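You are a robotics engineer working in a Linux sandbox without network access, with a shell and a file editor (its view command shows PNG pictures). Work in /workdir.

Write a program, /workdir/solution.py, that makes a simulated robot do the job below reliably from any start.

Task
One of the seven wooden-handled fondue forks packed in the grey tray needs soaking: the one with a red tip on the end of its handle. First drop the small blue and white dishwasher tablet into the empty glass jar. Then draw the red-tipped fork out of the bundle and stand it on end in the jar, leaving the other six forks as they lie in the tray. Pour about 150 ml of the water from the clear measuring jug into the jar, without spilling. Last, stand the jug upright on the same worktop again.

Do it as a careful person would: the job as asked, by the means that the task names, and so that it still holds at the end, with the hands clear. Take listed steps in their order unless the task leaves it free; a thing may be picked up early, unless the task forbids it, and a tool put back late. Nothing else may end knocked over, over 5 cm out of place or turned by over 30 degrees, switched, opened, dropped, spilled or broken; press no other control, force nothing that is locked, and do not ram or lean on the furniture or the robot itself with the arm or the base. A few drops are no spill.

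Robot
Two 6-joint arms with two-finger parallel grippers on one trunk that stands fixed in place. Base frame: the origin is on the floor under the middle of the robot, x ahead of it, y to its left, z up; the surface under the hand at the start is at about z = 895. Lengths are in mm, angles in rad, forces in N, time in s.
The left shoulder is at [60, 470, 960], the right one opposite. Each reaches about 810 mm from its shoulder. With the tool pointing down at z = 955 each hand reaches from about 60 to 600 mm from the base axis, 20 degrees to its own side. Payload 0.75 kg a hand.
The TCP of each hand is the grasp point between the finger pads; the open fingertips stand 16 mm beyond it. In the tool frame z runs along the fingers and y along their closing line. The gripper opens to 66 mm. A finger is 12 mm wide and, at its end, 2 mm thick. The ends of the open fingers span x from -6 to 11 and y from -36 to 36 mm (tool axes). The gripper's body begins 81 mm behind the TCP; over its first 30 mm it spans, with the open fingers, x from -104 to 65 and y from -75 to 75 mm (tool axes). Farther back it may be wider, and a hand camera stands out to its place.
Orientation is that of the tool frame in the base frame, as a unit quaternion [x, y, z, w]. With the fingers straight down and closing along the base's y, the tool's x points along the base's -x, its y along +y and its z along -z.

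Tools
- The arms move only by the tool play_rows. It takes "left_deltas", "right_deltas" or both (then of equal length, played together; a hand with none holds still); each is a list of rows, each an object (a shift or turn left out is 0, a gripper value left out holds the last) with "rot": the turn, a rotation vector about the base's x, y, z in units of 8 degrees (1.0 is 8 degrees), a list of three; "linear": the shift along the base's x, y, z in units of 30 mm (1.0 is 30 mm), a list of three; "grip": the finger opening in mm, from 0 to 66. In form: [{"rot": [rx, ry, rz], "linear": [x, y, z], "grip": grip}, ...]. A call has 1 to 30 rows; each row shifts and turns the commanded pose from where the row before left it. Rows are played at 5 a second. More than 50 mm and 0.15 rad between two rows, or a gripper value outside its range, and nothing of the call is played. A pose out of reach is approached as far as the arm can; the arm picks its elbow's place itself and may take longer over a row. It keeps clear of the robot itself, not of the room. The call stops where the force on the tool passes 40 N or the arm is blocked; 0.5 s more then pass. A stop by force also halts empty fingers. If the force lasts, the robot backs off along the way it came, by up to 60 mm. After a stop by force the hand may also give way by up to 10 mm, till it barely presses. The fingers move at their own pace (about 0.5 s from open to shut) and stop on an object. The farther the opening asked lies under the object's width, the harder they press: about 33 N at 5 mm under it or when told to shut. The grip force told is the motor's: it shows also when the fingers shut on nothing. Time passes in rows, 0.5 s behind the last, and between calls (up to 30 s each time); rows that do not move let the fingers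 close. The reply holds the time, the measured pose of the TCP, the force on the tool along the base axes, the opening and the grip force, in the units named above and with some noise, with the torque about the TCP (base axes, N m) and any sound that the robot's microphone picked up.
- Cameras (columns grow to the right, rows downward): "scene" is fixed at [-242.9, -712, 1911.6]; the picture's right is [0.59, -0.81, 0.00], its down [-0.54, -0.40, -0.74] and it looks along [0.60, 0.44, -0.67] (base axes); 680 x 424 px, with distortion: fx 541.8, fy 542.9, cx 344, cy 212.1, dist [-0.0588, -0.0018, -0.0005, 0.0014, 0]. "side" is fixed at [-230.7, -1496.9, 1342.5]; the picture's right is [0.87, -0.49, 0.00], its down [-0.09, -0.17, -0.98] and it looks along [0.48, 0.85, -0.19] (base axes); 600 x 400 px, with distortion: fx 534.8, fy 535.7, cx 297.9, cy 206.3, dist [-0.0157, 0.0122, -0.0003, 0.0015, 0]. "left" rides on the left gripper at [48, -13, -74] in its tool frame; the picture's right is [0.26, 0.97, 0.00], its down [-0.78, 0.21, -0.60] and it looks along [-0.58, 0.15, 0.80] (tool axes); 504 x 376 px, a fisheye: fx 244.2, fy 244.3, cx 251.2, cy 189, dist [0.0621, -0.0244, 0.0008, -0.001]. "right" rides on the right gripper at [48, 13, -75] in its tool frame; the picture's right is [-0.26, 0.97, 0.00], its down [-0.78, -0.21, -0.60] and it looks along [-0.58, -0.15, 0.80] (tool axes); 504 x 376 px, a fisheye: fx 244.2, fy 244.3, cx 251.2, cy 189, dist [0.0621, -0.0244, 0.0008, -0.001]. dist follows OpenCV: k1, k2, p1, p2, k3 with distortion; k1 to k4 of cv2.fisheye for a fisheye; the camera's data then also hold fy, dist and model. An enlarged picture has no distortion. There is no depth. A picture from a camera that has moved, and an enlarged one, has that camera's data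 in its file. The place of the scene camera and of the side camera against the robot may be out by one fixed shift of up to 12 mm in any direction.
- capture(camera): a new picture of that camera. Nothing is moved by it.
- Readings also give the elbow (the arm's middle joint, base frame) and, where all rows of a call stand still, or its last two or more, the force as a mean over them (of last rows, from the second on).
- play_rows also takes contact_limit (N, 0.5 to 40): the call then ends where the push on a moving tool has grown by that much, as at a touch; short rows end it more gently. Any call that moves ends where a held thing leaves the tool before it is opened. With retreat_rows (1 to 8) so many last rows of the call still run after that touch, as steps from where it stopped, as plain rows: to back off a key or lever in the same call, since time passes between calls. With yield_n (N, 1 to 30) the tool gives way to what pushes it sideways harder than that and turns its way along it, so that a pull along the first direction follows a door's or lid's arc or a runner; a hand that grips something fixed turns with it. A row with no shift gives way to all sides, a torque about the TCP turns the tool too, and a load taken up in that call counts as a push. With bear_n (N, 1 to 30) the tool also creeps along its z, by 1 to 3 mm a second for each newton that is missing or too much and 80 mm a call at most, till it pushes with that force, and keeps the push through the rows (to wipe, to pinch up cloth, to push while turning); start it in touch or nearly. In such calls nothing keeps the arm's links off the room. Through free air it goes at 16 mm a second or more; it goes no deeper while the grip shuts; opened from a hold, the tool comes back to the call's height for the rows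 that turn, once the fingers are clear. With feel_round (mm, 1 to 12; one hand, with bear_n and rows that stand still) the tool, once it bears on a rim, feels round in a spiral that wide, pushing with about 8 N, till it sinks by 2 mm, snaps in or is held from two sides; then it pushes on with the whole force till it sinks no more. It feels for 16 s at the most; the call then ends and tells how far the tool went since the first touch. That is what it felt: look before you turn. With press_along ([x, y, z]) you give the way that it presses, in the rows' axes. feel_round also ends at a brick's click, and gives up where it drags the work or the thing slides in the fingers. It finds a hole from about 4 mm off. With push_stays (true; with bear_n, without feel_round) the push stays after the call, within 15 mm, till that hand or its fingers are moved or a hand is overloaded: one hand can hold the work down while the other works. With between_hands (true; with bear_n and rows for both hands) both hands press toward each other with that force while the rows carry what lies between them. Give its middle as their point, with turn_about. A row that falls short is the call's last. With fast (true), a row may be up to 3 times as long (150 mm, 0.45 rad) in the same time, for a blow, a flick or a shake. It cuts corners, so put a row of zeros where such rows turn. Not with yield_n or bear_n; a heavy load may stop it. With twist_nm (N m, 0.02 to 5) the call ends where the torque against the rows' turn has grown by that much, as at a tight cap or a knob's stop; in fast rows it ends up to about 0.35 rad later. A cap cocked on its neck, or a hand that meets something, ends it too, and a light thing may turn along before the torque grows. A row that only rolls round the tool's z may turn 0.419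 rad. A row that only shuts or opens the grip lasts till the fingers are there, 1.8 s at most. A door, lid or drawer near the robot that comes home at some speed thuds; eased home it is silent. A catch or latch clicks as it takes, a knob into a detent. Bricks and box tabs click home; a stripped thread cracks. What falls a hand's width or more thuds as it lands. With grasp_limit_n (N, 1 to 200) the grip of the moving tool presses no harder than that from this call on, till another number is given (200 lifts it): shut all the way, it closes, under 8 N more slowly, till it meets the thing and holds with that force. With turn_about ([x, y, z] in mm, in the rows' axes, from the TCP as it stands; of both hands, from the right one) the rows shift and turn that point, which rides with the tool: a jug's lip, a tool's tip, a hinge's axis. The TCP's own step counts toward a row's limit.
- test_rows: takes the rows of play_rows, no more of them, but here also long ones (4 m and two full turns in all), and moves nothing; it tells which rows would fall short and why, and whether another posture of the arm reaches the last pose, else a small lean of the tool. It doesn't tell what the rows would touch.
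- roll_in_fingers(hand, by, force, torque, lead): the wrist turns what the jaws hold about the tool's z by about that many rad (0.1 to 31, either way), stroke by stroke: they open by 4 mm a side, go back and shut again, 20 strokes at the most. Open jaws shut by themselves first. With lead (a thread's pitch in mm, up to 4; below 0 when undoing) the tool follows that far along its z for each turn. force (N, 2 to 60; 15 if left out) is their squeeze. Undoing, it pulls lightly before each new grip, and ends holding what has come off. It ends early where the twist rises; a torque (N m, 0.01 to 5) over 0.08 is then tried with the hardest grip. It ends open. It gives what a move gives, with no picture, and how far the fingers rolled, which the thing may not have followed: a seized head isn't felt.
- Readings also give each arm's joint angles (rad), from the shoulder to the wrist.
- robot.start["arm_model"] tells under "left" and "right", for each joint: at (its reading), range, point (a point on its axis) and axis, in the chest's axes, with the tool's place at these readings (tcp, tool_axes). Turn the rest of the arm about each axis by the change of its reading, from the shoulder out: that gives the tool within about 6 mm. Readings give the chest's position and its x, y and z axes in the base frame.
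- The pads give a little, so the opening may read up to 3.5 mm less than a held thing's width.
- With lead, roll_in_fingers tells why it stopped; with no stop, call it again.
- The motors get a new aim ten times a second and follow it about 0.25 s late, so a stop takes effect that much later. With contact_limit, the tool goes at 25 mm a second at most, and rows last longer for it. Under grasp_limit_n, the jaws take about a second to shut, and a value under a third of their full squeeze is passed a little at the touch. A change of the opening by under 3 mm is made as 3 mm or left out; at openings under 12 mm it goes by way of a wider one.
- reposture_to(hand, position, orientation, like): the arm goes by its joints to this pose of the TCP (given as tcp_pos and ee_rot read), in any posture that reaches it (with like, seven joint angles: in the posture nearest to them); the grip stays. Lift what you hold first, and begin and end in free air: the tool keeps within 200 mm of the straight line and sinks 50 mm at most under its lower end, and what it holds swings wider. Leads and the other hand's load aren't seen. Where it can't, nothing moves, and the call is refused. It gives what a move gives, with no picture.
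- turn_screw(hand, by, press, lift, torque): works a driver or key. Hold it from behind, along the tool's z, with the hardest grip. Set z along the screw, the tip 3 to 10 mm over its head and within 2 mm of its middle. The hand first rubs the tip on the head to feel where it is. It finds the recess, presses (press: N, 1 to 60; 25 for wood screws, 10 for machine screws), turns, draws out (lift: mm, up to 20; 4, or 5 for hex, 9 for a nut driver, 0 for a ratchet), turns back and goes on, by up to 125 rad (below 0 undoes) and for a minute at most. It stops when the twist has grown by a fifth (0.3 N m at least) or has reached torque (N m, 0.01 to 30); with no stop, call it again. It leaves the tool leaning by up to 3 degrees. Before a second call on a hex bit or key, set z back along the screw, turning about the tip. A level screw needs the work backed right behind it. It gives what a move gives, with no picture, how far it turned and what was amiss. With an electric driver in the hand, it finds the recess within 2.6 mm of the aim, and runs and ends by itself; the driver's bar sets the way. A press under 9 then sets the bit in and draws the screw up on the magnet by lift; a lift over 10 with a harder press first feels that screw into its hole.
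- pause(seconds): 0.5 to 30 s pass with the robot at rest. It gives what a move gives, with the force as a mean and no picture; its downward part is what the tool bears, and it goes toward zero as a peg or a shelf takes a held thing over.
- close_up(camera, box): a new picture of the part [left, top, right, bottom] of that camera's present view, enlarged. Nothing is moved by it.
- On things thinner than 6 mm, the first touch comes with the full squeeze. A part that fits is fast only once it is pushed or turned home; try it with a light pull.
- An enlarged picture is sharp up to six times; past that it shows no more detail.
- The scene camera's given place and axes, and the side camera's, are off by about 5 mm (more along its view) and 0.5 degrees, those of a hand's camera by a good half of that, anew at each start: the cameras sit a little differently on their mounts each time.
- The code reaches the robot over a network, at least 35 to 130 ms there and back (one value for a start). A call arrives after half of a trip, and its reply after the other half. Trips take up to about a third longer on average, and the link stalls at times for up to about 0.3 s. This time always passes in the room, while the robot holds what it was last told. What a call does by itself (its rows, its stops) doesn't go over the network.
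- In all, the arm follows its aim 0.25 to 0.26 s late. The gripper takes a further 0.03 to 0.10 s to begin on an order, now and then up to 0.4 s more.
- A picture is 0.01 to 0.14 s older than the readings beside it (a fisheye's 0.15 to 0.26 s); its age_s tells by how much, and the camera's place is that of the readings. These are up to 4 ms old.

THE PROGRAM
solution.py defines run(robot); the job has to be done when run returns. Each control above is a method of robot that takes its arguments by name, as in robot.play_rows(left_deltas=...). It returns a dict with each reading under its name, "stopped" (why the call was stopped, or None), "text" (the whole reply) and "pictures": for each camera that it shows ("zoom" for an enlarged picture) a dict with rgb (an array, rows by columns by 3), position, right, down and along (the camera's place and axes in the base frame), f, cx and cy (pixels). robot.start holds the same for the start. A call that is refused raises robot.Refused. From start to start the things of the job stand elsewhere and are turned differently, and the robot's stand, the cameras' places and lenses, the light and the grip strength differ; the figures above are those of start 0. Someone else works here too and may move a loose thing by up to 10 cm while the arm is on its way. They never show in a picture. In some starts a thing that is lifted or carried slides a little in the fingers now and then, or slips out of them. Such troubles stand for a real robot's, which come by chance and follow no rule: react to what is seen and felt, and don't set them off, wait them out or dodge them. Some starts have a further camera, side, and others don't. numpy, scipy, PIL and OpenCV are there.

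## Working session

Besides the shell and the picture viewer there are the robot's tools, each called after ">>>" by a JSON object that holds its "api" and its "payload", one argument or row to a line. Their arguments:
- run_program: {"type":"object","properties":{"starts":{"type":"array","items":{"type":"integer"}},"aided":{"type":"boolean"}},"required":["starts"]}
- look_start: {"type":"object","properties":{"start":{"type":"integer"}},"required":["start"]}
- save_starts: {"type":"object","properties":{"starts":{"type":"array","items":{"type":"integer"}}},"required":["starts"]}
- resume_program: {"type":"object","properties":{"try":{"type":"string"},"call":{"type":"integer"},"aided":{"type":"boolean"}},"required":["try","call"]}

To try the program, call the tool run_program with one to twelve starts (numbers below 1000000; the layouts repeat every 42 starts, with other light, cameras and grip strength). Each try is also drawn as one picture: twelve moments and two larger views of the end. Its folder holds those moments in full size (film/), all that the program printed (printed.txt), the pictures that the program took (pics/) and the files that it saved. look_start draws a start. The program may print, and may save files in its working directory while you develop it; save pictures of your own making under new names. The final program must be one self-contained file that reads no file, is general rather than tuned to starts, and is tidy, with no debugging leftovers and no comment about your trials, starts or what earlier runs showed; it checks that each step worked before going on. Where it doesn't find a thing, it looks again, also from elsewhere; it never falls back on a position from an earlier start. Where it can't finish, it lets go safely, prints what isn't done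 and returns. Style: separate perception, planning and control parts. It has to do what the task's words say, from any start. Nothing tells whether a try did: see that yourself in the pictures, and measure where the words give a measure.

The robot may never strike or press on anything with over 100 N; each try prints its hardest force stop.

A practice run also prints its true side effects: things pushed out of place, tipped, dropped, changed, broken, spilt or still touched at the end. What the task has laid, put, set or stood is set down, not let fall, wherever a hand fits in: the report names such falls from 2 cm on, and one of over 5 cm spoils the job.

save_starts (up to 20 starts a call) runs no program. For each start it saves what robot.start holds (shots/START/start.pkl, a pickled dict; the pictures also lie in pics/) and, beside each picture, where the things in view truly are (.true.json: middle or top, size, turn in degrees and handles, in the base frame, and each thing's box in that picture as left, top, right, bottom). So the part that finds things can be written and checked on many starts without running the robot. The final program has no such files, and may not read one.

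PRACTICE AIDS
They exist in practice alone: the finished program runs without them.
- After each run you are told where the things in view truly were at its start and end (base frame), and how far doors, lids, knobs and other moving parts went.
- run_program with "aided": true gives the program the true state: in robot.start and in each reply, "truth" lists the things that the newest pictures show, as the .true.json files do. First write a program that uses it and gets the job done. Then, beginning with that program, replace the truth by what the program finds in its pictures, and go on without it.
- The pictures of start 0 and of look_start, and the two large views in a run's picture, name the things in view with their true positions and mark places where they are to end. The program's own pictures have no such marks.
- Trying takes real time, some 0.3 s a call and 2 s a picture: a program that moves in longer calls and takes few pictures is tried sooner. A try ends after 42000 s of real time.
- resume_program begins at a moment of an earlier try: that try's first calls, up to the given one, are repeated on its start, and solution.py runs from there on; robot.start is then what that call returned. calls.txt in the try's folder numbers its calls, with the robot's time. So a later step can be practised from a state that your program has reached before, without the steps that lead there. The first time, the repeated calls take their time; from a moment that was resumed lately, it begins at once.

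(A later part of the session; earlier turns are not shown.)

```bash
cd /workdir && cat parts/p_job.py
```

```text
# ======================================================================================
# Control: the job, step by step
# ======================================================================================

WANTED, SHORTFALL = 150.0, 22.0  # ml to pour, and by how much less is still about that
ATTEMPTS = 6
MOVED = 12.0  # a thing farther than this from where it was seen has been moved


class Load:
    """What a hand holds: the tool in its frame, the opening that lets it go, where it may be set down, and its shape."""

    def __init__(self, arm, grasp, opening, place, body):
        self.arm, self.opening, self.place, self.body = arm, opening, place, body
        self.grasp = self.first_grasp = grasp

    @property
    def pose(self):
        return self.arm.pose @ inverse(self.grasp)

    @property
    def held(self):
        """Its shape in the tool's frame."""
        return placed(inverse(self.grasp), self.body)


def need(value, trouble):
    if value is None:
        raise Trouble(trouble)
    return value


class Job:
    def __init__(self, robot):
        self.arms = [Arm(robot, side) for side in ("right", "left")]
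        self.eyes = Eyes(robot, self.arms)
        self.scene = self.load = None
        self.tablet_dropped = False
        self.home, self.restagings = None, 0  # where the jug stood before it was first lifted, and how often it was set elsewhere
        self.full = self.water = None  # ml in the jug, before any pouring and now
        self.levels, self.pours = [], 0  # the water levels seen since the last pouring, and how many pourings there were
        self.last_looks = []  # pictures from near by of how the last step ended
        self.chosen = None  # the arm and the grasp of the present attempt

    # ---- moving

    @staticmethod
    def go(arm, route, speed, turn_speed, grip=None):
        """Follow a free way. The joints' friction can pass for a push, so after one stop it goes on slowly."""
        trouble = f"the {arm.side} arm finds no free way"
        try:
            arm.follow(need(route(), trouble), speed, turn_speed, grip)
        except Stopped as stop:
            print("Going on slowly:", stop)  #DBG
            arm.follow(need(route(), trouble), speed / 3, turn_speed / 3, grip)

    def travel(self, arm, goal, opening, held=NO_BALLS, grip=None):
        """Go to joint angles or a pose."""
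        q, space = goal if goal.ndim == 1 else arm.kinematics.solve(goal), self.scene.space(arm, opening, held)
        if np.isnan(q).any() or space.clearance(arm.q[None])[0] < -5:
            raise Trouble(f"the {arm.side} arm cannot set out")
        self.go(arm, lambda: space.joint_route(arm.q, q), *((120, 0.45) if arm.holding else (180, 0.55)), grip)

    def park(self, arm):
        q = Eyes.posture(arm, *Eyes.PARK)
        if np.abs(q - arm.q).max() > 0.1:
            self.travel(arm, q, arm.opening)
        if arm.opening < 60:
            arm.grip(66)

    def carry_jug(self, goal):
        load = self.load
        self.go(load.arm, lambda: carrying_route(self.scene, load.arm, load.grasp, load.pose, goal), 80, 0.35)

    def pick_up(self, load, least, most):
        """Shut the fingers and lift; the opening has to stay between least and most."""
        arm, start = load.arm, load.arm.pose
        if not least < arm.grip(0) < most:
            print("      missed", arm.opening)  #DBG
            self.back_off(arm, load.opening, start)
            raise Trouble("the fingers missed their hold")
        self.load, arm.holding, arm.burdened = load, True, load.body is JUG_BALLS
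        seq = [arm.opening]  #DBG
        for height, speed in ((22, 30), (CARRY_HEIGHT, 60)):
            arm.straight(shifted(start, height * Z), speed)
            seq.append(arm.opening); height > 30 and print("      opening", seq)  #DBG
            if not least < arm.opening < most:
                print("      opening", seq)  #DBG
                self.lower(start @ inverse(load.grasp))
                raise Trouble("the hold did not bear")

    def let_go(self, opening):
        arm, self.load = self.load.arm, None
        arm.holding = arm.burdened = False
        arm.grip(opening)

    def back_off(self, arm, opening, T):
        """Open the fingers and draw them out from round a thing, by way of the pose in which they lie free of it."""
        arm.grip(opening)
        arm.settle(T, 3, 3)
        arm.straight(withdrawn(T, 30), speed=40)
        arm.settle(withdrawn(T, 65), 8)

    def lower(self, place):
        """Bring the load down on a place under it, let go and back off."""
        load, arm = self.load, self.load.arm
        short = arm.creep(place @ load.grasp, -Z, 7, 8)
        print("   put down", place[:2, 3].round(), round(short, 1))  #DBG
        self.let_go(load.opening)
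        slid = np.clip(arm.pose[2, 3] - (place @ load.first_grasp)[2, 3], 0, 25 * (load.body is JUG_BALLS))
        self.back_off(arm, load.opening, shifted(arm.pose, -slid * Z))

    def put_down(self):
        """Set what is held on its place, or the jug near it, and back off."""
        scene, load, arm, place = self.scene, self.load, self.load.arm, self.load.place
        self.park(scene.other(arm))
        if load.body is JUG_BALLS:
            place = plan_setting_down(scene, arm, load.grasp, load.opening, place)
            if place is None:
                load.grasp = load.first_grasp
                place = need(plan_setting_down(scene, arm, load.grasp, load.opening, load.place), "there is no room for the jug")
            scene.jug = place
            self.carry_jug(shifted(place, CARRY_HEIGHT * Z))
        else:
            self.travel(arm, shifted(place, CARRY_HEIGHT * Z) @ load.grasp, arm.opening, load.held)
        arm.straight(shifted(place, 25 * Z) @ load.grasp)
        arm.settle(shifted(place, 25 * Z) @ load.grasp, 3, 2)
        self.lower(place)

    def recover(self):
        """From wherever a step broke off: get the hands clear, put down what is held, and park."""
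        for arm in self.arms:
            arm.holding = False
            arm.wait(0.5)
            load = self.load if self.load and self.load.arm is arm else None
            if load and arm.opening < arm.EMPTY:
                self.let_go(arm.opening)
                load = None
            space = self.scene.space(arm, arm.opening, load.held if load else NO_BALLS, without=["other arm"] + ["jug"] * arm.burdened)
            for _ in range(6):
                if space.clearance(arm.q[None])[0] > 8 or ease(arm.kinematics, arm.q) < 0.05:
                    break
                arm.straight(shifted(arm.pose, 30 * Z) if load else withdrawn(arm.pose, 30), speed=40)
        if self.load:
            self.put_down()
        for arm in self.arms:
            self.park(arm)

    # ---- looking

    def take_in(self, cameras):
        """Make the scene anew from pictures of the whole worktop; tells what is not to be seen, if anything."""
        covers = [Cover(camera) for camera in cameras]
        jar, jug = find_vessels(cameras, covers)
        if jar is None:
            return "the jar or the jug"
        tablet = None if self.tablet_dropped else find_tablet(cameras, jar)
        scene = self.scene = Scene(self.arms, *covered_cells(covers, Room.CELL), tablet, find_fork(cameras), jar, jug)
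        scene.tablet_in_jar, scene.fork_in_jar = tablet_in(jar, cameras), standing_fork(jar, cameras)
        self.tablet_dropped = self.tablet_dropped or (tablet is None and scene.tablet_in_jar is not None)
        self.levels += jug_levels(jug, cameras)
        self.water = jug_volume(np.median(self.levels)) if self.levels else self.water
        print("   found", [None if T is None else T[:2, 3].round().tolist() for T in (scene.tablet, scene.fork, jar, jug)], round(yaw_of(jug) / DEG), "in jar", scene.tablet_in_jar is not None, scene.fork_in_jar is not None, "water", self.water and round(self.water))  #DBG
        missing = {"the tablet": tablet is None and not self.tablet_dropped, "the water": self.water is None,
                   "the red-tipped fork": scene.fork is None and scene.fork_in_jar is None}
        return next((name for name, lost in missing.items() if lost), None)

    def tour(self, places):
        """The pictures that both hands take from those of some places that are free."""
        cameras = []
        for arm in self.arms:
            for place in places:
                q = Eyes.posture(arm, *place)
                if self.scene is None:
                    arm.follow([q])
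                elif self.scene.space(arm, 66).clearance(q[None])[0] > 25:
                    self.travel(arm, q, 66)
                cameras += self.eyes.from_hand(arm)
            if self.scene is None:
                arm.follow([Eyes.posture(arm, *place) for place in (Eyes.SURVEY[0], Eyes.PARK)])
            self.park(arm)
        return cameras

    def look_over(self):
        """Find all things, from above and with both hands; where one is missing, from further places too."""
        if self.scene is None:
            cameras = self.eyes.survey()
        else:
            for arm in self.arms:
                self.park(arm)
            cameras = self.eyes.whole_worktop() + self.tour(Eyes.SURVEY)
        cameras, self.last_looks = cameras + self.last_looks, []
        missing = self.take_in(cameras) and self.take_in(cameras + self.tour(Eyes.FURTHER))
        if missing:
            raise Trouble(f"{missing} is nowhere to be seen")

    def post(self, worker, poses, held, sights, across=None):
        """Bring the free hand to where it can watch the worker at the jar; returns its arm."""
        q = need(plan_post(self.scene, worker, poses, held, sights, across), "the jar cannot be watched from anywhere")
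        self.travel(self.scene.other(worker), q, 66)
        return self.scene.other(worker)

    def look_at_jar(self, watcher):
        """Find the jar anew; tells how far it is from where it was thought to be."""
        scene, last = self.scene, self.scene.jar
        centre = apply(last, 65 * Z)
        cameras = self.eyes.from_hand(watcher, centre, 100) + self.eyes.from_above(centre, 190)
        scene.jar = need(refind_vessel(jar_outline, last, scene.jug, cameras), "the jar is not to be seen")
        return apart(scene.jar, last)

    # ---- the tablet

    def take_tablet(self):
        tablet = self.scene.tablet
        arm, grasp, width = need(plan_tablet(self.scene), "the tablet is out of reach")
        self.chosen = arm, grasp
        self.travel(arm, shifted(tablet @ grasp, 90 * Z), width + 16, grip=width + 16)
        arm.straight(backed(tablet @ grasp, 60))
        for back in (24, 0):
            cameras = self.eyes.from_hand(arm, tablet[:3, 3], 50)
            tablet = refind_tablet(tablet, cameras)
            if tablet is None:
                self.last_looks = cameras[:1]
                raise Moved("tablet")
            G = backed(tablet @ grasp, back)
            arm.creep(G, G[:3, 2], 12)
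        self.pick_up(Load(arm, grasp, width + 16, tablet, TABLET_BALLS), width - 5, width + 5)

    def drop_tablet(self):
        self.take_tablet()
        scene, arm, held = self.scene, self.load.arm, balls([PAD], 22)
        for _ in range(ATTEMPTS):
            self.park(scene.other(arm))
            R = need(plan_drop(scene, arm), "the jar is out of reach")
            poses = drop_poses(scene.jar, R)
            self.travel(arm, poses[0], arm.opening, held)
            watcher = self.post(arm, poses, held, poses[:, :3, 3])
            if self.look_at_jar(watcher) > MOVED:
                continue
            over, inside = drop_poses(scene.jar, R)
            arm.creep(inside, -Z, 20, 3)
            if self.look_at_jar(watcher) < 8:
                self.let_go(arm.opening + 9)
                arm.straight(over)
                self.last_looks = self.eyes.from_hand(watcher, apply(scene.jar, 30 * Z), 70)[-1:]
                return
            arm.straight(over)
        raise Trouble("the jar does not stay in its place")

    # ---- the fork

    def take_fork(self, holds):
        fork = self.scene.fork
        arm, grasp = self.chosen = need(plan_fork(self.scene, holds), "the fork is out of reach")
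        self.travel(arm, fork_poses(fork, grasp)[0], FORK_OPENING, grip=FORK_OPENING)
        for stage in ("over", "down", "shut"):
            cameras = self.eyes.from_hand(arm, apply(fork, 40 * Z), 60)
            seen = refind_fork(fork, cameras)
            if seen is None or apart(seen, fork) > (MOVED if stage == "over" else 5) or seen[:3, 2] @ fork[:3, 2] < 0.98:
                self.last_looks = cameras[:1]
                raise Moved("fork")
            print("   fork", stage, arm.side, round(np.arccos(grasp[2, 2]) / DEG), (difference(arm.pose, seen @ grasp)[:3] @ seen[:3, :3]).round(1), round(apart(seen, fork), 1)) if stage == "shut" else None  #DBG
            fork = seen
            _, over, G = fork_poses(fork, grasp)
            if stage == "over":
                arm.straight(shifted(over, 14 * Z), speed=40)
                arm.creep(over, -Z, 7, 1.2)
            elif stage == "down" and arm.creep(G, -Z, 5, 1.5) > 4:
                raise Trouble("the fingers do not get between the forks")
        self.pick_up(Load(arm, grasp, FORK_OPENING, fork, FORK_BALLS), 5, 13)

    def grasp_of_fork(self, arm, grasp, watcher):
        """How the hand holds the fork now."""
        fork = arm.pose @ inverse(grasp)
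        cameras = self.eyes.from_hand(arm, apply(fork, 45 * Z), 60, trim=False)
        cameras += self.eyes.from_hand(watcher, apply(fork, 60 * Z), 80)
        seen = need(held_fork(fork, cameras), "the red tip is not to be seen in the fingers")
        print("   held", (apply(inverse(fork) @ seen, [[0, 0, 0], [0, 0, FORK_LENGTH]]) - [[0, 0, 0], [0, 0, FORK_LENGTH]]).round(1).tolist())  #DBG
        return inverse(seen) @ arm.pose

    def stand_fork(self):
        scene = self.scene
        holds = footholds(foreseen_direction(scene), scene.tablet_in_jar)
        self.take_fork(holds)
        arm, grasp = self.load.arm, self.load.grasp
        for _ in range(ATTEMPTS):
            self.park(scene.other(arm))
            score, poses = plan_standing(scene, arm, grasp, holds)
            if not np.isfinite(score):
                raise Trouble("the fork cannot be brought over the jar")
            held, last, forks = placed(inverse(grasp), FORK_BALLS), scene.jar, poses[:4] @ inverse(grasp)
            self.travel(arm, poses[0], 10, held)
            sights = np.concatenate([apply(fork, np.outer([0, 50, 100], Z)) for fork in forks[[0, 3]]])
            watcher = self.post(arm, poses, held, sights)
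            grasp = self.grasp_of_fork(arm, grasp, watcher)
            if self.look_at_jar(watcher) < MOVED:
                break
        else:
            raise Trouble("the jar does not stay in its place")
        entry, mouth, middle, down = [shifted(fork, (scene.jar - last)[:3, 3]) @ grasp for fork in forks]
        arm.settle(entry, 2.5)
        arm.straight(mouth, speed=40)
        arm.straight(middle, speed=40)
        arm.settle(middle, 3, 2)
        arm.straight(shifted(down, 12 * Z), speed=30)
        arm.creep(down, -Z, 6, 2.5)
        print("   down", difference(arm.pose, down)[:3].round(1), "prongs", (apply(arm.pose @ inverse(grasp), FORK_LENGTH * Z) - scene.jar[:3, 3]).round(1))  #DBG
        self.let_go(FORK_OPENING)
        scene.fork_in_jar = inverse(scene.jar) @ down @ inverse(grasp)
        arm.grip(44)
        arm.straight(backed(down, 45), speed=40)
        self.park(arm)
        self.last_looks = self.eyes.from_hand(watcher)

    # ---- the jug

    def take_jug(self, arm, grasp, opening, place):
        scene, self.chosen = self.scene, (arm, grasp)
        G, centre = scene.jug @ grasp, apply(scene.jug, [-25, 0, 70])
        self.travel(arm, withdrawn(G, 65), opening, grip=opening)
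        for back, goal in ((65, 30), (30, 0)):
            cameras = self.eyes.from_hand(arm, centre, 100, trim=False) + self.eyes.from_above(centre, 170)
            seen = refind_vessel(jug_body_outline, scene.jug, scene.jar, cameras)
            if seen is None or apart(seen, scene.jug) > MOVED:
                scene.jug = scene.jug if seen is None else with_handle(seen, cameras)
                arm.straight(withdrawn(G, 65), speed=40)
                raise Moved("jug")
            arm.creep(withdrawn(G, goal), unit((withdrawn(G, goal) - withdrawn(G, back))[:3, 3]), 12, 2)
        self.pick_up(Load(arm, grasp, opening, place, JUG_BALLS), *((5.5, 13) if by_handle(grasp) else (1.6, 9)))
        self.load.grasp = sagged(grasp)

    def look_at_jug(self, watcher):
        """Find how the jug lies in the fingers now; tells whether it was seen there, and not swung round."""
        load, centre = self.load, apply(self.load.pose, [-20, 0, 70])
        cameras = self.eyes.from_hand(watcher, centre, 105, trim=watcher is not load.arm)[-1:] + self.eyes.from_above(centre, 130)
        seen = held_jug(load.pose, load.arm.pose, cameras)
        if seen is not None:
            load.grasp = inverse(seen) @ load.arm.pose
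        return seen is not None and np.linalg.norm(difference(load.grasp, load.first_grasp)[3:]) < 22 * DEG

    def tip(self, direction, tilt, turn_speed):
        """Turn the jug about its lip to a tilt."""
        arm, now = self.load.arm, np.arccos(self.load.pose[2, 2])
        tilts = np.linspace(now, tilt, int(abs(tilt - now) / 0.05) + 2)[1:]
        arm.follow(arm.joints_along([pouring_pose(self.scene.jar, direction, t) @ self.load.grasp for t in tilts]), 150, turn_speed)

    def pour(self, direction):
        """One brisk dip, to the tilt at which the jug keeps just what is to stay in it."""
        scene, load, arm = self.scene, self.load, self.load.arm
        full = self.full or self.water
        ready, end = brim_tilt(self.water) - 8 * DEG, brim_tilt(full - WANTED) + 2.5 * DEG
        self.carry_jug(pouring_pose(scene.jar, direction, 0))
        jugs = np.array([pouring_pose(scene.jar, direction, tilt * DEG) for tilt in (0, 30, 55, 70, 88)])
        sights = apply(jugs[2], [(48, 0, 140), (-48, 0, 140), (43, 0, 0), (-43, 0, 0), (45, 0, 70), (-45, 0, 70)])
        watcher = self.post(arm, jugs @ load.grasp, load.held, sights, direction)
        try:
            for tilt in (0, 30 * DEG, ready - 8 * DEG, ready):
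                if tilt:
                    self.tip(direction, tilt, 0.3)
                if tilt in (0, ready) and self.look_at_jar(watcher) > MOVED:
                    raise Moved("jar")
                if not self.look_at_jug(watcher):
                    raise Trouble("the jug does not lie in the fingers as it should")
                arm.settle(pouring_pose(scene.jar, direction, tilt) @ load.grasp, 2.5)
            if np.linalg.norm(apply(load.pose, JUG_LIP) - apply(pouring_pose(scene.jar, direction, ready), JUG_LIP)) > 9:
                raise Trouble("the jug's lip does not come over the jar")
            print("   water %.0f ready %.1f end %.1f [%d]" % (self.water, ready / DEG, end / DEG, len(self.eyes.robot.log)))  #DBG
            self.full, self.water, self.levels, self.pours = full, full - WANTED, [], self.pours + 1
            self.tip(direction, end, 0.3)
            arm.wait(2)
            print("   read tilt %.1f" % (np.arccos(load.pose[2, 2]) / DEG), "lip", (apply(load.pose, JUG_LIP) - apply(scene.jar, JAR_HEIGHT * Z)).round(1))  #DBG
            self.tip(direction, ready, 0.5)
        finally:
            self.tip(direction, 0, 0.4)
        self.look_at_jug(watcher)
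        self.eyes.from_hand(watcher, apply(scene.jar, 30 * Z), 65)  #DBG

    def fill_jar(self):
        """Pour, or else first set the jug where its handle can be taken from the side."""
        scene = self.scene
        self.home = scene.jug if self.home is None else self.home
        pourers = find_pourers(scene)
        plan = plan_pour(scene, pourers, 1 / (1 + self.restagings))
        restaging = None if plan else plan_restaging(scene, pourers)
        if restaging is not None:
            print("   restage", restaging[0].side, restaging[1][:3, 3].round(), restaging[3][:2, 3].round(), round(yaw_of(restaging[3]) / DEG))  #DBG
            self.take_jug(*restaging)
            self.restagings += 1
            self.look_at_jug(self.load.arm)
        else:
            arm, grasp, direction = need(plan or plan_pour(scene, pourers, 0.0), "the jug is out of reach")
            print("   pour", arm.side, grasp[:3, 3].round(), round(direction / DEG))  #DBG
            self.take_jug(arm, grasp, HANDLE_OPENING, self.home)
            self.look_at_jug(arm)
            self.pour(direction)
        self.put_down()

    # ---- the whole

    def still_to_do(self):
        """The steps whose outcome has not been seen, in their order, each with its words."""
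        steps = [(self.tablet_dropped, self.drop_tablet, "dropping the tablet into the jar"),
                 (self.scene and self.scene.fork_in_jar is not None, self.stand_fork, "standing the fork in the jar"),
                 (self.pours > 1 or (self.pours and self.full - self.water > WANTED - SHORTFALL), self.fill_jar, "pouring the water")]
        return [(step, words) for done, step, words in steps if not done]

    def carry_out(self):
        """After each step, and after each mishap, look at everything and go on from what is seen."""
        tried, failures = Counter(), defaultdict(list)
        self.look_over()
        while self.still_to_do():
            step, words = self.still_to_do()[0]
            tried[words] += 1
            if tried[words] > ATTEMPTS:
                raise Trouble(f"{words} did not succeed")
            print("==", step.__name__, "[%d]" % len(self.eyes.robot.log))  #DBG
            self.scene.failures, self.chosen = failures[words], None
            try:
                step()
            except Trouble as mishap:
                print(f"While {words}: {mishap}.")
                print("   at [%d]" % len(self.eyes.robot.log))  #DBG
                if self.chosen and not isinstance(mishap, Moved):
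                    failures[words].append(self.chosen)
                self.recover()
            self.look_over()


def run(robot):
    job = Job(robot)
    try:
        job.carry_out()
        print(f"Done: the tablet and the fork are in the jar, with about {job.full - job.water:.0f} ml of water.")
    except (Trouble, robot.Refused) as trouble:
        undone = [words for _, words in job.still_to_do()]
        print(f"Given up: {trouble}. Not done: {'; '.join(undone) or 'the last check'}.")
        try:
            if job.scene:
                job.recover()
        except (Trouble, robot.Refused) as trouble:
            print(f"The hands could not be cleared either: {trouble}.")
```

```bash
cd /workdir && cat parts/g_plans.py parts/h_posts.py parts/e_water.py
```

```text
# ======================================================================================
# Planning: which hand takes each thing, how, and how it brings it to the jar
# ======================================================================================

PAD = np.array([3.5, 0.0, 9.0])  # the middle of the fingertips' pads, in the tool frame
FORK_HOLD = 45.0  # from the red tip
FORK_OPENING, HANDLE_OPENING, RIM_OPENING = 16.0, 30.0, 30.0
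JUG_LIP = np.array([48.0, 0.0, JUG_HEIGHT])
CARRY_HEIGHT = 85.0
# The jug's tilt in degrees, and how far its lip is then short of the jar's middle and over the jar's rim
POURING_ARC = np.array([(0, 75, 95), (20, 55, 85), (40, 28, 58), (52, 14, 36), (62, 10, 27), (82, 10, 17), (100, 10, 17)], float)


class Scene:
    """Where the things of the job are thought to be; a thing in a hand or in the jar is None."""

    def __init__(self, arms, front, covered, tablet, fork, jar, jug):
        self.arms, self.tablet, self.fork, self.jar, self.jug = arms, tablet, fork, jar, jug
        self.tablet_in_jar = self.fork_in_jar = None
        self.failures = []  # (arm, grasp) of the attempts at the present step that went wrong
        cells = map_cells(Room.CELL)
        for T, x, radius in ((jar, 0, 65), (jug, 0, 72), (jug, -75, 35), (tablet, 0, 30)):
            if T is not None:
                covered = covered & (np.linalg.norm(cells - apply(T, x * X)[:2], axis=-1) > radius)
        self.room = Room(front, covered & (cells[..., 0] > front))

    def other(self, arm):
        return next(other for other in self.arms if other is not arm)

    def against(self, arm, grasp):
        """The handicap of a hand and a grasp that have failed before."""
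        return sum(0.3 + 0.6 * np.allclose(grasp, failed, atol=0.05) for used, failed in self.failures if used is arm)

    def space(self, arm, opening, held=NO_BALLS, without=(), low=False):
        """The free space of an arm, leaving out the things named in without."""
        vessels, bodies = [], []
        if "other arm" not in without:
            bodies.append(Figure(self.other(arm), 66).whole(self.other(arm).q))
        if "jar" not in without:
            vessels.append((self.jar, 44, JAR_HEIGHT))
        if "fork" not in without and self.fork_in_jar is not None:
            bodies.append(placed(self.jar @ self.fork_in_jar, FORK_BALLS))
        if "jug" not in without:
            vessels.append((self.jug, 48, JUG_HEIGHT))
            bodies.append(placed(self.jug, JUG_BALLS[-len(HANDLE_BALLS) - 1:]))
        return Space(Figure(arm, opening, held), self.room, vessels, bodies, low)


def merit(space, poses, least=6.0, enough=30.0):
    """For candidates (..., k, 4, 4) of k poses in a row: 0 to 2 for room and ease; minus infinity if impossible."""
    q = space.figure.kinematics.solve(poses)
    easy = ease(space.figure.kinematics, q).min(-1)
    good = (easy > 0.08) & (np.abs(np.diff(q, axis=-2)).max((-1, -2), initial=0) < 0.9)
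    clear = np.full(easy.shape, -1.0)
    clear[good] = space.clearance(q[good].reshape(-1, 6)).reshape(-1, q.shape[-2]).min(-1)
    return np.where(clear > least, easy + np.minimum(clear, enough) / enough, -np.inf)


def best(choices):
    """The choice with the highest merit, which each holds first, without that; None if all are impossible."""
    choices = [choice for choice in choices if np.isfinite(choice[0])]
    return max(choices, key=lambda choice: choice[0])[1:] if choices else None


def pinch(R, point):
    """The tool's pose with its pads on a point."""
    return pose(R, np.asarray(point, float) - R @ PAD)


def backed(T, distance):
    return shifted(T, -distance * T[:3, 2])


def tablet_grasps(tablet):
    """(tool in the tablet's frame, width between the fingers, handicap), for the face that it lies on."""
    up = np.argmax(np.abs(tablet[2, :3]))
    for across in {0, 1, 2} - {up}:
        for yaw in np.arctan2(tablet[1, across], tablet[0, across]) + np.array([-90, 90]) * DEG:
            for lean in np.array([0, 15, -15, 30, -30, 45, 55]) * DEG:
                height = max(7 * np.cos(lean) + 5 * abs(np.sin(lean)) + 2 - TABLET_SIZE[up] / 2, 0)
                G = pinch(tool_facing(yaw, lean), tablet[:3, 3] + height * Z)
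                yield inverse(tablet) @ G, TABLET_SIZE[across], 0.4 * (across == 0) + 0.4 * abs(lean)


def plan_tablet(scene):
    """The arm, its grasp and the tablet's width in it. Only as a last resort do the fingers go in among other things."""
    choices = []
    for arm in scene.arms:
        if plan_drop(scene, arm) is not None:
            for grasp, width, handicap in tablet_grasps(scene.tablet):
                G = scene.tablet @ grasp
                poses = np.array([G, backed(G, 60), shifted(G, 90 * Z)])
                free, among = [merit(scene.space(arm, opening, without=["other arm"], low=True), poses, 2, 15) for opening in (width + 16, None)]
                choices.append((max(free, among - 3) - handicap - scene.against(arm, grasp), arm, grasp, width))
    return best(choices)


def drop_poses(jar, R):
    """Over the jar's mouth, and in it; leaning fingers reach past the middle, so that they stay off the rim."""
    return np.array([pinch(R, apply(jar, (JAR_HEIGHT + up) * Z) + R[:, 2] * [8, 8, 0]) for up in (55, -3)])


def plan_drop(scene, arm):
    """How the tool is turned over the jar."""
    leans, yaws = grid([0, -180], [50, 180], 15).T * DEG
    turns = [tool_facing(yaw, lean) for yaw, lean in zip(yaws, leans)]
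    poses = np.array([drop_poses(scene.jar, R) for R in turns])
    scores = merit(scene.space(arm, None, without=["other arm"]), poses) - 0.6 * leans
    scores -= 0.1 * np.abs(np.nan_to_num(arm.kinematics.solve(poses[:, 0])[:, 5]))
    return turns[np.argmax(scores)] if np.isfinite(scores.max()) else None


def fork_grasp(fork, angle):
    """The tool in the fork's frame, its fingers at an angle to the fork and the red tip in its camera's view."""
    room = apply(fork, FORK_HOLD * Z)[2] - TOP - 7 * np.sin(angle) - 5 * abs(np.cos(angle)) - 1
    return pinch(tool_axes(np.cos(angle) * Z - np.sin(angle) * Y, -X), FORK_HOLD * Z - min(room, 3) * Y)


def fork_poses(fork, grasp):
    """The tool where it looks at the fork, just over the grasp, and in the grasp."""
    G = fork @ grasp
    return np.array([shifted(G, 65 * Z - 35 * fork[:3, 2]), shifted(G, 24 * Z), G])


def standing_poses(jar, foot, lean, tilt_in):
    """The fork on its way into the jar, till its prongs are on the place foot and it leans by lean (vectors)."""
    poses = []
    for share, height in ((0, JAR_HEIGHT + 22), (0, JAR_HEIGHT - 15), (0.4, 60), (1, foot[2])):
        R = rotation(np.cross(Z, share * lean + (1 - share) * tilt_in * min(height / 110, 1))) @ np.diag([1, -1, -1])
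        poses.append(pose(R, jar[:3, 3] + [*share * foot[:2], height] - FORK_LENGTH * R[:, 2]))
    return np.array(poses)


def footholds(direction, tablet=None):
    """(handicap, place on the jar's floor) for the prongs, off the tablet and so that the fork leans in a direction."""
    holds = []
    for aside in np.array([0, 25, -25, 50, -50, 80, -80]) * DEG:
        for radius in (12, 18, 24, 30):
            foot = (JAR_FLOOR + 3) * Z - radius * heading(direction + aside)
            gap = 6 if radius > 20 else 0
            if tablet is not None:
                gap = min(np.linalg.norm((foot - tablet)[:2]) - TABLET_SIZE[0] / 2 - 6, 6)
            holds.append((0.4 * aside ** 2 + radius / 60 + 0.1 * (6 - max(gap, -2)), foot + (gap < 2) * TABLET_SIZE[2] * Z))
    return [min(holds[k:k + 4], key=lambda hold: hold[0]) for k in range(0, len(holds), 4)]


def plan_standing(scene, arm, grasp, holds):
    """The merit and the tool's poses that stand the fork, held with grasp, on one of the footholds in the jar."""
    toward_arm = unit((arm.kinematics.shoulder - scene.jar[:3, 3]) * [1, 1, 0])
    poses, handicaps = [], []
    for handicap, foot in holds:
        lean = -unit([*foot[:2], 0]) * np.arctan2(np.hypot(*foot[:2]) + JAR_MOUTH - 9, JAR_HEIGHT - foot[2])
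        for tilt in np.array([0, 12, 24]) * DEG:
            forks = standing_poses(scene.jar, foot, lean, tilt * toward_arm)
            for roll in np.arange(0, 360, 15) * DEG:
                tools = forks @ pose(rotation(roll * Z)) @ grasp
                poses.append([*tools, backed(tools[-1], 45)])
                handicaps.append(handicap + tilt)
    scores = merit(scene.space(arm, FORK_OPENING, without=["other arm", "fork"]), np.array(poses)) - handicaps
    return scores.max(), poses[np.argmax(scores)]


def plan_fork(scene, holds):
    """The arm and its grasp."""
    choices = []
    for arm in scene.arms:
        for angle, handicap in ((45, 3.0), (55, 1.5), (65, 0.3), (75, 0.0), (85, 0.0), (95, 0.1)):  # steep fingers fit best
            grasp = fork_grasp(scene.fork, angle * DEG)
            poses = fork_poses(scene.fork, grasp)
            score = min(merit(scene.space(arm, None, without=["other arm"], low=True), poses, 0, 15),
                        merit(scene.space(arm, FORK_OPENING, without=["other arm"]), shifted(poses[-1], CARRY_HEIGHT * Z)[None]))
            if np.isfinite(score):
                score += plan_standing(scene, arm, grasp, holds)[0]
                choices.append((score - handicap - scene.against(arm, grasp), arm, grasp))
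    return best(choices)


def handle_grasp(bearing, pitch):
    """The tool in the jug's frame, with the straight part of the handle well between the fingers."""
    R = tool_facing(bearing, np.pi / 2 - pitch)
    return shifted(pinch(R, [-87, 0, 78]), 16 * R[:, 2])


def handle_grasps():
    """Taken from the side, the handle cannot swivel between the fingers."""
    angles = np.array([(80, 20), (80, 30), (80, 40), (90, 20), (90, 30), (90, 40), (100, 20), (100, 30)]) * DEG
    return np.array([handle_grasp(side * bearing, pitch) for side in (-1, 1) for bearing, pitch in angles])


def withdrawn(T, distance):
    """The tool on its way out of a grasp of the jug; flat fingers first leave the handle's loop on a level."""
    along, T = T[..., :3, 2], T.copy()
    first = np.where(along[..., 2:] > -0.72, unit(along * [1, 1, 0]), along)
    T[..., :3, 3] -= min(distance, 30) * first + max(distance - 30, 0) * along
    return T


def rim_grasps():
    """The tool in the jug's frame, one finger inside the wall and one outside, clear of spout and handle."""
    grasps = []
    for place in np.array([40, 65, 90, 115, 140, -40, -65, -90, -115, -140]) * DEG:
        for side in (-1, 1):
            for lean in np.array([20, 40]) * DEG:
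                R = tool_facing(place + side * np.pi / 2, lean)
                grasps.append(shifted(pinch(R, 46 * heading(place) + (JUG_HEIGHT - 10) * Z), 14 * R[:, 2]))
    return np.array(grasps)


def by_handle(grasp):
    return grasp[0, 3] < -60


def firmness(grasp):
    """The handle is the better hold, and on the rim steep fingers are."""
    return 0.3 if by_handle(grasp) else -2 * (1 + grasp[2, 2])


def sagged(grasp):
    """A grasp of the jug once its weight has turned it in the pads."""
    return turned(grasp, -5 * DEG * unit(np.cross(grasp[:3, 3], Z)), grasp[:3, 3])


def pouring_pose(jar, direction, tilt):
    """The jug with its lip over the jar, its spout pointing in a direction, at a tilt."""
    short, over = [np.interp(tilt / DEG, POURING_ARC[:, 0], POURING_ARC[:, k]) for k in (1, 2)]
    R = rotation(direction * Z) @ rotation(tilt * Y)
    return pose(R, jar[:3, 3] + (JAR_HEIGHT + over) * Z - short * heading(direction) - R @ JUG_LIP)


POUR_DIRECTIONS = np.arange(0, 360, 15) * DEG


def pouring_merits(scene, arm, grasp):
    """The merit of pouring in each of the directions with the jug held in a grasp."""
    tilts = np.array([0, 20, 40, 55, 70, 80, 90]) * DEG
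    poses = np.array([[pouring_pose(scene.jar, direction, tilt) for tilt in tilts] for direction in POUR_DIRECTIONS]) @ grasp
    held = placed(inverse(grasp), JUG_BALLS)
    return np.minimum(merit(scene.space(arm, 10, held, without=["other arm", "jug", "jar"]), poses, 10),
                      merit(scene.space(arm, 10, without=["other arm", "jug"]), poses, 15))


def taking_merits(scene, arm, jugs, grasps, opening, least=4.0):
    """The merit of each grasp of the jug at each of some poses, from the approach to the lift."""
    G = jugs[:, None] @ grasps
    poses = np.stack([withdrawn(G, 65), withdrawn(G, 30), G, pose(p=CARRY_HEIGHT * Z) @ G], 2)
    return merit(scene.space(arm, opening, without=["other arm", "jug"], low=True), poses, least, 20)


def free_places(scene, near, within):
    """Places on the bare worktop, well off its edge, where the jug can stand and be turned."""
    places = near + grid([-within] * 2, [within + 1] * 2, 30)
    tall = scene.room.distance(on_top(places, 70))
    return places[(scene.room.bare_around(places) > 60) & (tall > 85) & (places[:, 0] > scene.room.front + 90)
                  & (np.linalg.norm(places - scene.jar[:2, 3], axis=1) > 135)]


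def carrying_route(scene, arm, grasp, start, goal):
    """Joint angles that carry the jug, upright, from one pose to another; or None."""
    space = scene.space(arm, 10, placed(inverse(grasp), JUG_BALLS), without=["jug"])

    def joints(states):
        T = np.tile(np.eye(4), (len(states), 1, 1))
        T[:, :3, :3], T[:, :3, 3] = Kinematics.about(2, states[:, 3]), states[:, :3]
        return arm.kinematics.solve(T @ grasp)

    turn = wrap(yaw_of(goal) - yaw_of(start))
    for way in (turn, turn - 2 * np.pi * np.sign(turn)):
        a, b = np.r_[start[:3, 3], yaw_of(start)], np.r_[goal[:3, 3], yaw_of(start) + way]
        low, high = np.minimum(a, b) - [220, 120, 0, 0.8], np.maximum(a, b) + [60, 120, 150, 0.8]
        path = space.route(a, b, low, high, np.array([1, 1, 1, 130]), joints)
        if path is not None:
            return path
    return None


def find_pourers(scene):
    """(merit for each direction, arm, grasp) of all handle grasps with which the jar can be filled."""
    pourers = [(pouring_merits(scene, arm, grasp) - 0.5 * abs(grasp[0, 2]), arm, grasp) for arm in scene.arms for grasp in handle_grasps()]
    return [pourer for pourer in pourers if pourer[0].max() > 0.8]


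def plan_pour(scene, pourers, least):
    """The arm, its grasp of the jug as it stands, and the direction to pour in; None if nothing has the least merit."""
    choices = []
    for pouring, arm, grasp in pourers:
        taking = taking_merits(scene, arm, scene.jug[None], grasp[None], HANDLE_OPENING)[0, 0]
        if taking > least:
            choices.append((taking + 2 * pouring.max() - scene.against(arm, grasp), arm, grasp, POUR_DIRECTIONS[np.argmax(pouring)]))
    for _, arm, grasp, direction in sorted(choices, key=lambda choice: -choice[0])[:6]:
        if carrying_route(scene, arm, grasp, shifted(scene.jug, CARRY_HEIGHT * Z), pouring_pose(scene.jar, direction, 0)) is not None:
            return arm, grasp, direction
    return None


def plan_restaging(scene, pourers):
    """The arm, its grasp and its opening, and a new pose of the jug in which its handle is easier to take."""
    here = scene.jug[:2, 3]
    jugs = np.array([standing(*place, yaw) for place in free_places(scene, here, 210) for yaw in np.arange(0, 360, 20) * DEG])
    if not len(jugs):
        return None
    top = sorted(pourers, key=lambda pourer: -pourer[0].max())[:10]
    worth = np.max([taking_merits(scene, arm, jugs, grasp[None], HANDLE_OPENING)[:, 0] + 2 * pouring.max()
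                    for pouring, arm, grasp in top], 0)
    nearer = -np.linalg.norm(jugs[:, :2, 3] - top[0][1].kinematics.shoulder[:2], axis=1) / 200
    turn = np.abs(wrap(np.arctan2(jugs[:, 1, 0], jugs[:, 0, 0]) - yaw_of(scene.jug)))
    worth = np.where(np.isfinite(worth), worth - np.linalg.norm(jugs[:, :2, 3] - here, axis=1) / 600 - 0.1 * turn, nearer)
    choices = []
    for arm in scene.arms:
        for grasps, opening in ((handle_grasps(), HANDLE_OPENING), (rim_grasps(), RIM_OPENING)):
            taking = taking_merits(scene, arm, scene.jug[None], grasps, opening)[0]
            for k in np.argsort(-taking)[:min(np.isfinite(taking).sum(), 10)]:
                scores = np.minimum(taking_merits(scene, arm, jugs, grasps[k][None], opening)[:, 0], taking[k])
                scores += worth + firmness(grasps[k]) - scene.against(arm, grasps[k])
                choices += [(scores[j], arm, grasps[k], opening, jugs[j]) for j in np.argsort(-scores)[:2] if np.isfinite(scores[j])]
    for _, arm, grasp, opening, jug in sorted(choices, key=lambda choice: -choice[0])[:10]:
        if carrying_route(scene, arm, grasp, *[shifted(T, CARRY_HEIGHT * Z) for T in (scene.jug, jug)]) is not None:
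            return arm, grasp, opening, jug
    return None


def plan_setting_down(scene, arm, grasp, opening, place):
    """The pose at which the held jug is set down: the place meant for it, or else one near that; or None."""
    free = scene.room.bare_around(place[None, :2, 3])[0] > 40 and apart(place, scene.jar) > 110
    spots = [place[:2, 3]] * int(free) + list(free_places(scene, place[:2, 3], 210))
    jugs = np.array([standing(*xy, yaw_of(place) + turn) for xy in spots for turn in np.arange(0, 360, 20) * DEG]).reshape(-1, 4, 4)
    changes = np.array([apart(jug, place) / 80 + 0.15 * abs(wrap(yaw_of(jug) - yaw_of(place))) for jug in jugs])
    scores = taking_merits(scene, arm, jugs, grasp[None], opening, 0)[:, 0] - changes + 3 * (changes < 1e-6)
    for k in np.argsort(-scores)[:min(np.isfinite(scores).sum(), 10)]:
        if carrying_route(scene, arm, grasp, arm.pose @ inverse(grasp), shifted(jugs[k], CARRY_HEIGHT * Z)) is not None:
            return jugs[k]
    return None


def foreseen_direction(scene):
    """The direction in which the water will be poured."""
    pourers = find_pourers(scene)
    plan = plan_pour(scene, pourers, 1.0)
    if plan is None:
        restaged = copy.copy(scene)
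        restaged.jug = (plan_restaging(scene, pourers) or [scene.jug])[-1]
        plan = plan_pour(restaged, pourers, 0.0)
    return plan[2] if plan else 0.0


# ======================================================================================
# Planning: from where the free hand watches the other one at the jar
# ======================================================================================


def eye_poses(centre):
    """Poses of a camera that looks at a place, and a handicap for each."""
    bearing, elevation, distance, roll, nod = [axis.ravel() for axis in np.meshgrid(
        np.arange(0, 360, 15) * DEG, np.array([18, 28, 38, 50]) * DEG, [240, 310, 390, 480, 600],
        np.array([0, 40, -40, 180, 140, -140]) * DEG, np.array([0, 15, 28]) * DEG)]
    about = Kinematics.about
    facing = about(2, bearing) @ about(1, -elevation) @ np.column_stack([Y, -Z, -X])
    T = np.tile(np.eye(4), (len(bearing), 1, 1))
    T[:, :3, :3], T[:, :3, 3] = facing @ about(2, roll) @ about(0, -nod), centre - distance[:, None] * facing[..., 2]
    return T, np.abs(distance - 280) / 300 + np.abs(elevation - 30 * DEG) * 1.5


def past_the_fingers(mount, rays):
    """Which rays from a hand's camera, in the tool's axes, lie in its picture and miss its open fingers."""
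    x, y, z = np.moveaxis(rays, -1, 0)
    right, down, along = np.moveaxis(rays @ mount[:3, :3], -1, 0)
    framed = (np.abs(np.arctan2(down, along)) < 0.68) & (np.abs(np.arctan2(right, along)) < 0.9)
    return framed & ((x > -0.42 * z) | (np.abs(mount[1, 3] - 59 * y / np.minimum(x, -1e-3)) < 29))


def plan_post(scene, worker, poses, held, sights, across=None):
    """Joint angles at which the other hand sees the jar and further sights, clear of the worker at all its poses.

    With across, a direction, it rather looks at right angles to that. None if there is no such place.
    """
    arm, centre = scene.other(worker), apply(scene.jar, 80 * Z)
    path = np.vstack([worker.q, worker.joints_along(poses)])
    eyes, handicaps = eye_poses(centre)
    tools = eyes @ inverse(arm.mount)
    q = arm.kinematics.solve(tools)
    points = np.concatenate([apply(scene.jar, ring(40, z, np.arange(6) * np.pi / 3)) for z in (5, 40, JAR_HEIGHT)] + [sights])
    in_view = past_the_fingers(arm.mount, unit(points - eyes[:, None, :3, 3]) @ tools[:, :3, :3])
    scores = np.where(ease(arm.kinematics, q) > 0.1, 0.5 * ease(arm.kinematics, q) + 4 * in_view.mean(1) - handicaps, -np.inf)
    if across is not None:
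        scores -= np.abs(unit(eyes[:, :3, 3] - centre) @ heading(across))
    space = scene.space(arm, 66, without=["other arm"] + ["jug"] * (across is not None))
    space.bodies = np.concatenate([space.bodies, Figure(worker, 44, held).whole(path)])
    clutter = scene.room.covered_near(centre, 200)
    standing_jug = placed(scene.jug, JUG_BALLS) if across is None else NO_BALLS
    screens = np.concatenate([Figure(worker, worker.opening).whole(path[[0, -1]]), clutter, standing_jug])
    choices = []
    for batch in np.array_split(np.argsort(-scores)[:np.isfinite(scores).sum()], 20):
        for k, clear in zip(batch, space.clearance(q[batch])):
            if clear > 35:
                hidden = in_view[k] & ~unhidden(eyes[k, :3, 3], points, screens)
                choices.append((scores[k] - 4 * hidden.mean() + min(clear, 70) / 140, q[k]))
        if len(choices) > 250:
            break
    return (best(choices) or [None])[0]


# ======================================================================================
# Perception: the water. Levels are heights over a vessel's foot, volumes are in ml.
# ======================================================================================

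JUG_SLICES = np.arange(4.25, JUG_HEIGHT, 0.5)  # the heights of thin layers of the jug's inside


def jug_bore(height):
    return 40 + 5 * np.asarray(height) / JUG_HEIGHT


def jug_volume(level):
    return np.interp(level, JUG_SLICES + 0.25, np.cumsum(np.pi * jug_bore(JUG_SLICES) ** 2 * 0.5e-3))


def brim_tilt(volume):
    """The tilt at which so much water in the jug just reaches its lip."""
    tilts, r = np.arange(88, 4, -1) * DEG, jug_bore(JUG_SLICES)
    chord = np.clip((jug_bore(JUG_HEIGHT) - (JUG_HEIGHT - JUG_SLICES) / np.tan(tilts)[:, None]) / r, -1, 1)
    kept = (r ** 2 * (np.arccos(chord) - chord * np.sqrt(1 - chord ** 2))).sum(1) * 0.5e-3
    return np.interp(volume, kept, tilts)


def wall_picture(camera, vessel, bore, heights, half):
    """The near inside wall of a vessel, unrolled: brightness by height and bearing."""
    eye = apply(inverse(vessel), camera.position)
    angles = np.arctan2(eye[1], eye[0]) + np.linspace(-half, half, 101)
    pixels = camera.project(apply(vessel, ring(bore(heights)[:, None], heights[:, None], angles)))
    return np.log(sample(camera.rgb, pixels).mean(-1) + 10)


def jug_levels(jug, cameras):
    """The level in the standing jug, where its wall turns darker upward, from each picture that shows it."""
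    heights, levels = np.arange(10, 125, 0.5), []
    for camera in cameras:
        if not camera.sees(camera.project(apply(jug, jug_body_outline(apply(inverse(jug), camera.position))))).all():
            continue
        T, evidence = fit_thing(jug_body_outline, jug, [camera], (1, 1, 0), 0, (3, 2))
        wall = wall_picture(camera, T, jug_bore, heights, 50 * DEG)
        step = np.median(-ndimage.gaussian_filter1d(wall, 2, axis=0, order=1), 1)
        if evidence > SURE and step.max() > 0.008:
            def surface(numbers, _):
                return apply(T, strokes(ring(jug_bore(numbers[0]) - 0.3, numbers[0], np.linspace(0, 2 * np.pi, 37))))
            levels.append(fit_outline(surface, [camera], [heights[np.argmax(step)]], [2], (2, 1.5), 2.0)[0][0])
    print("      levels", np.round(levels, 1).tolist())  #DBG
    return levels
```

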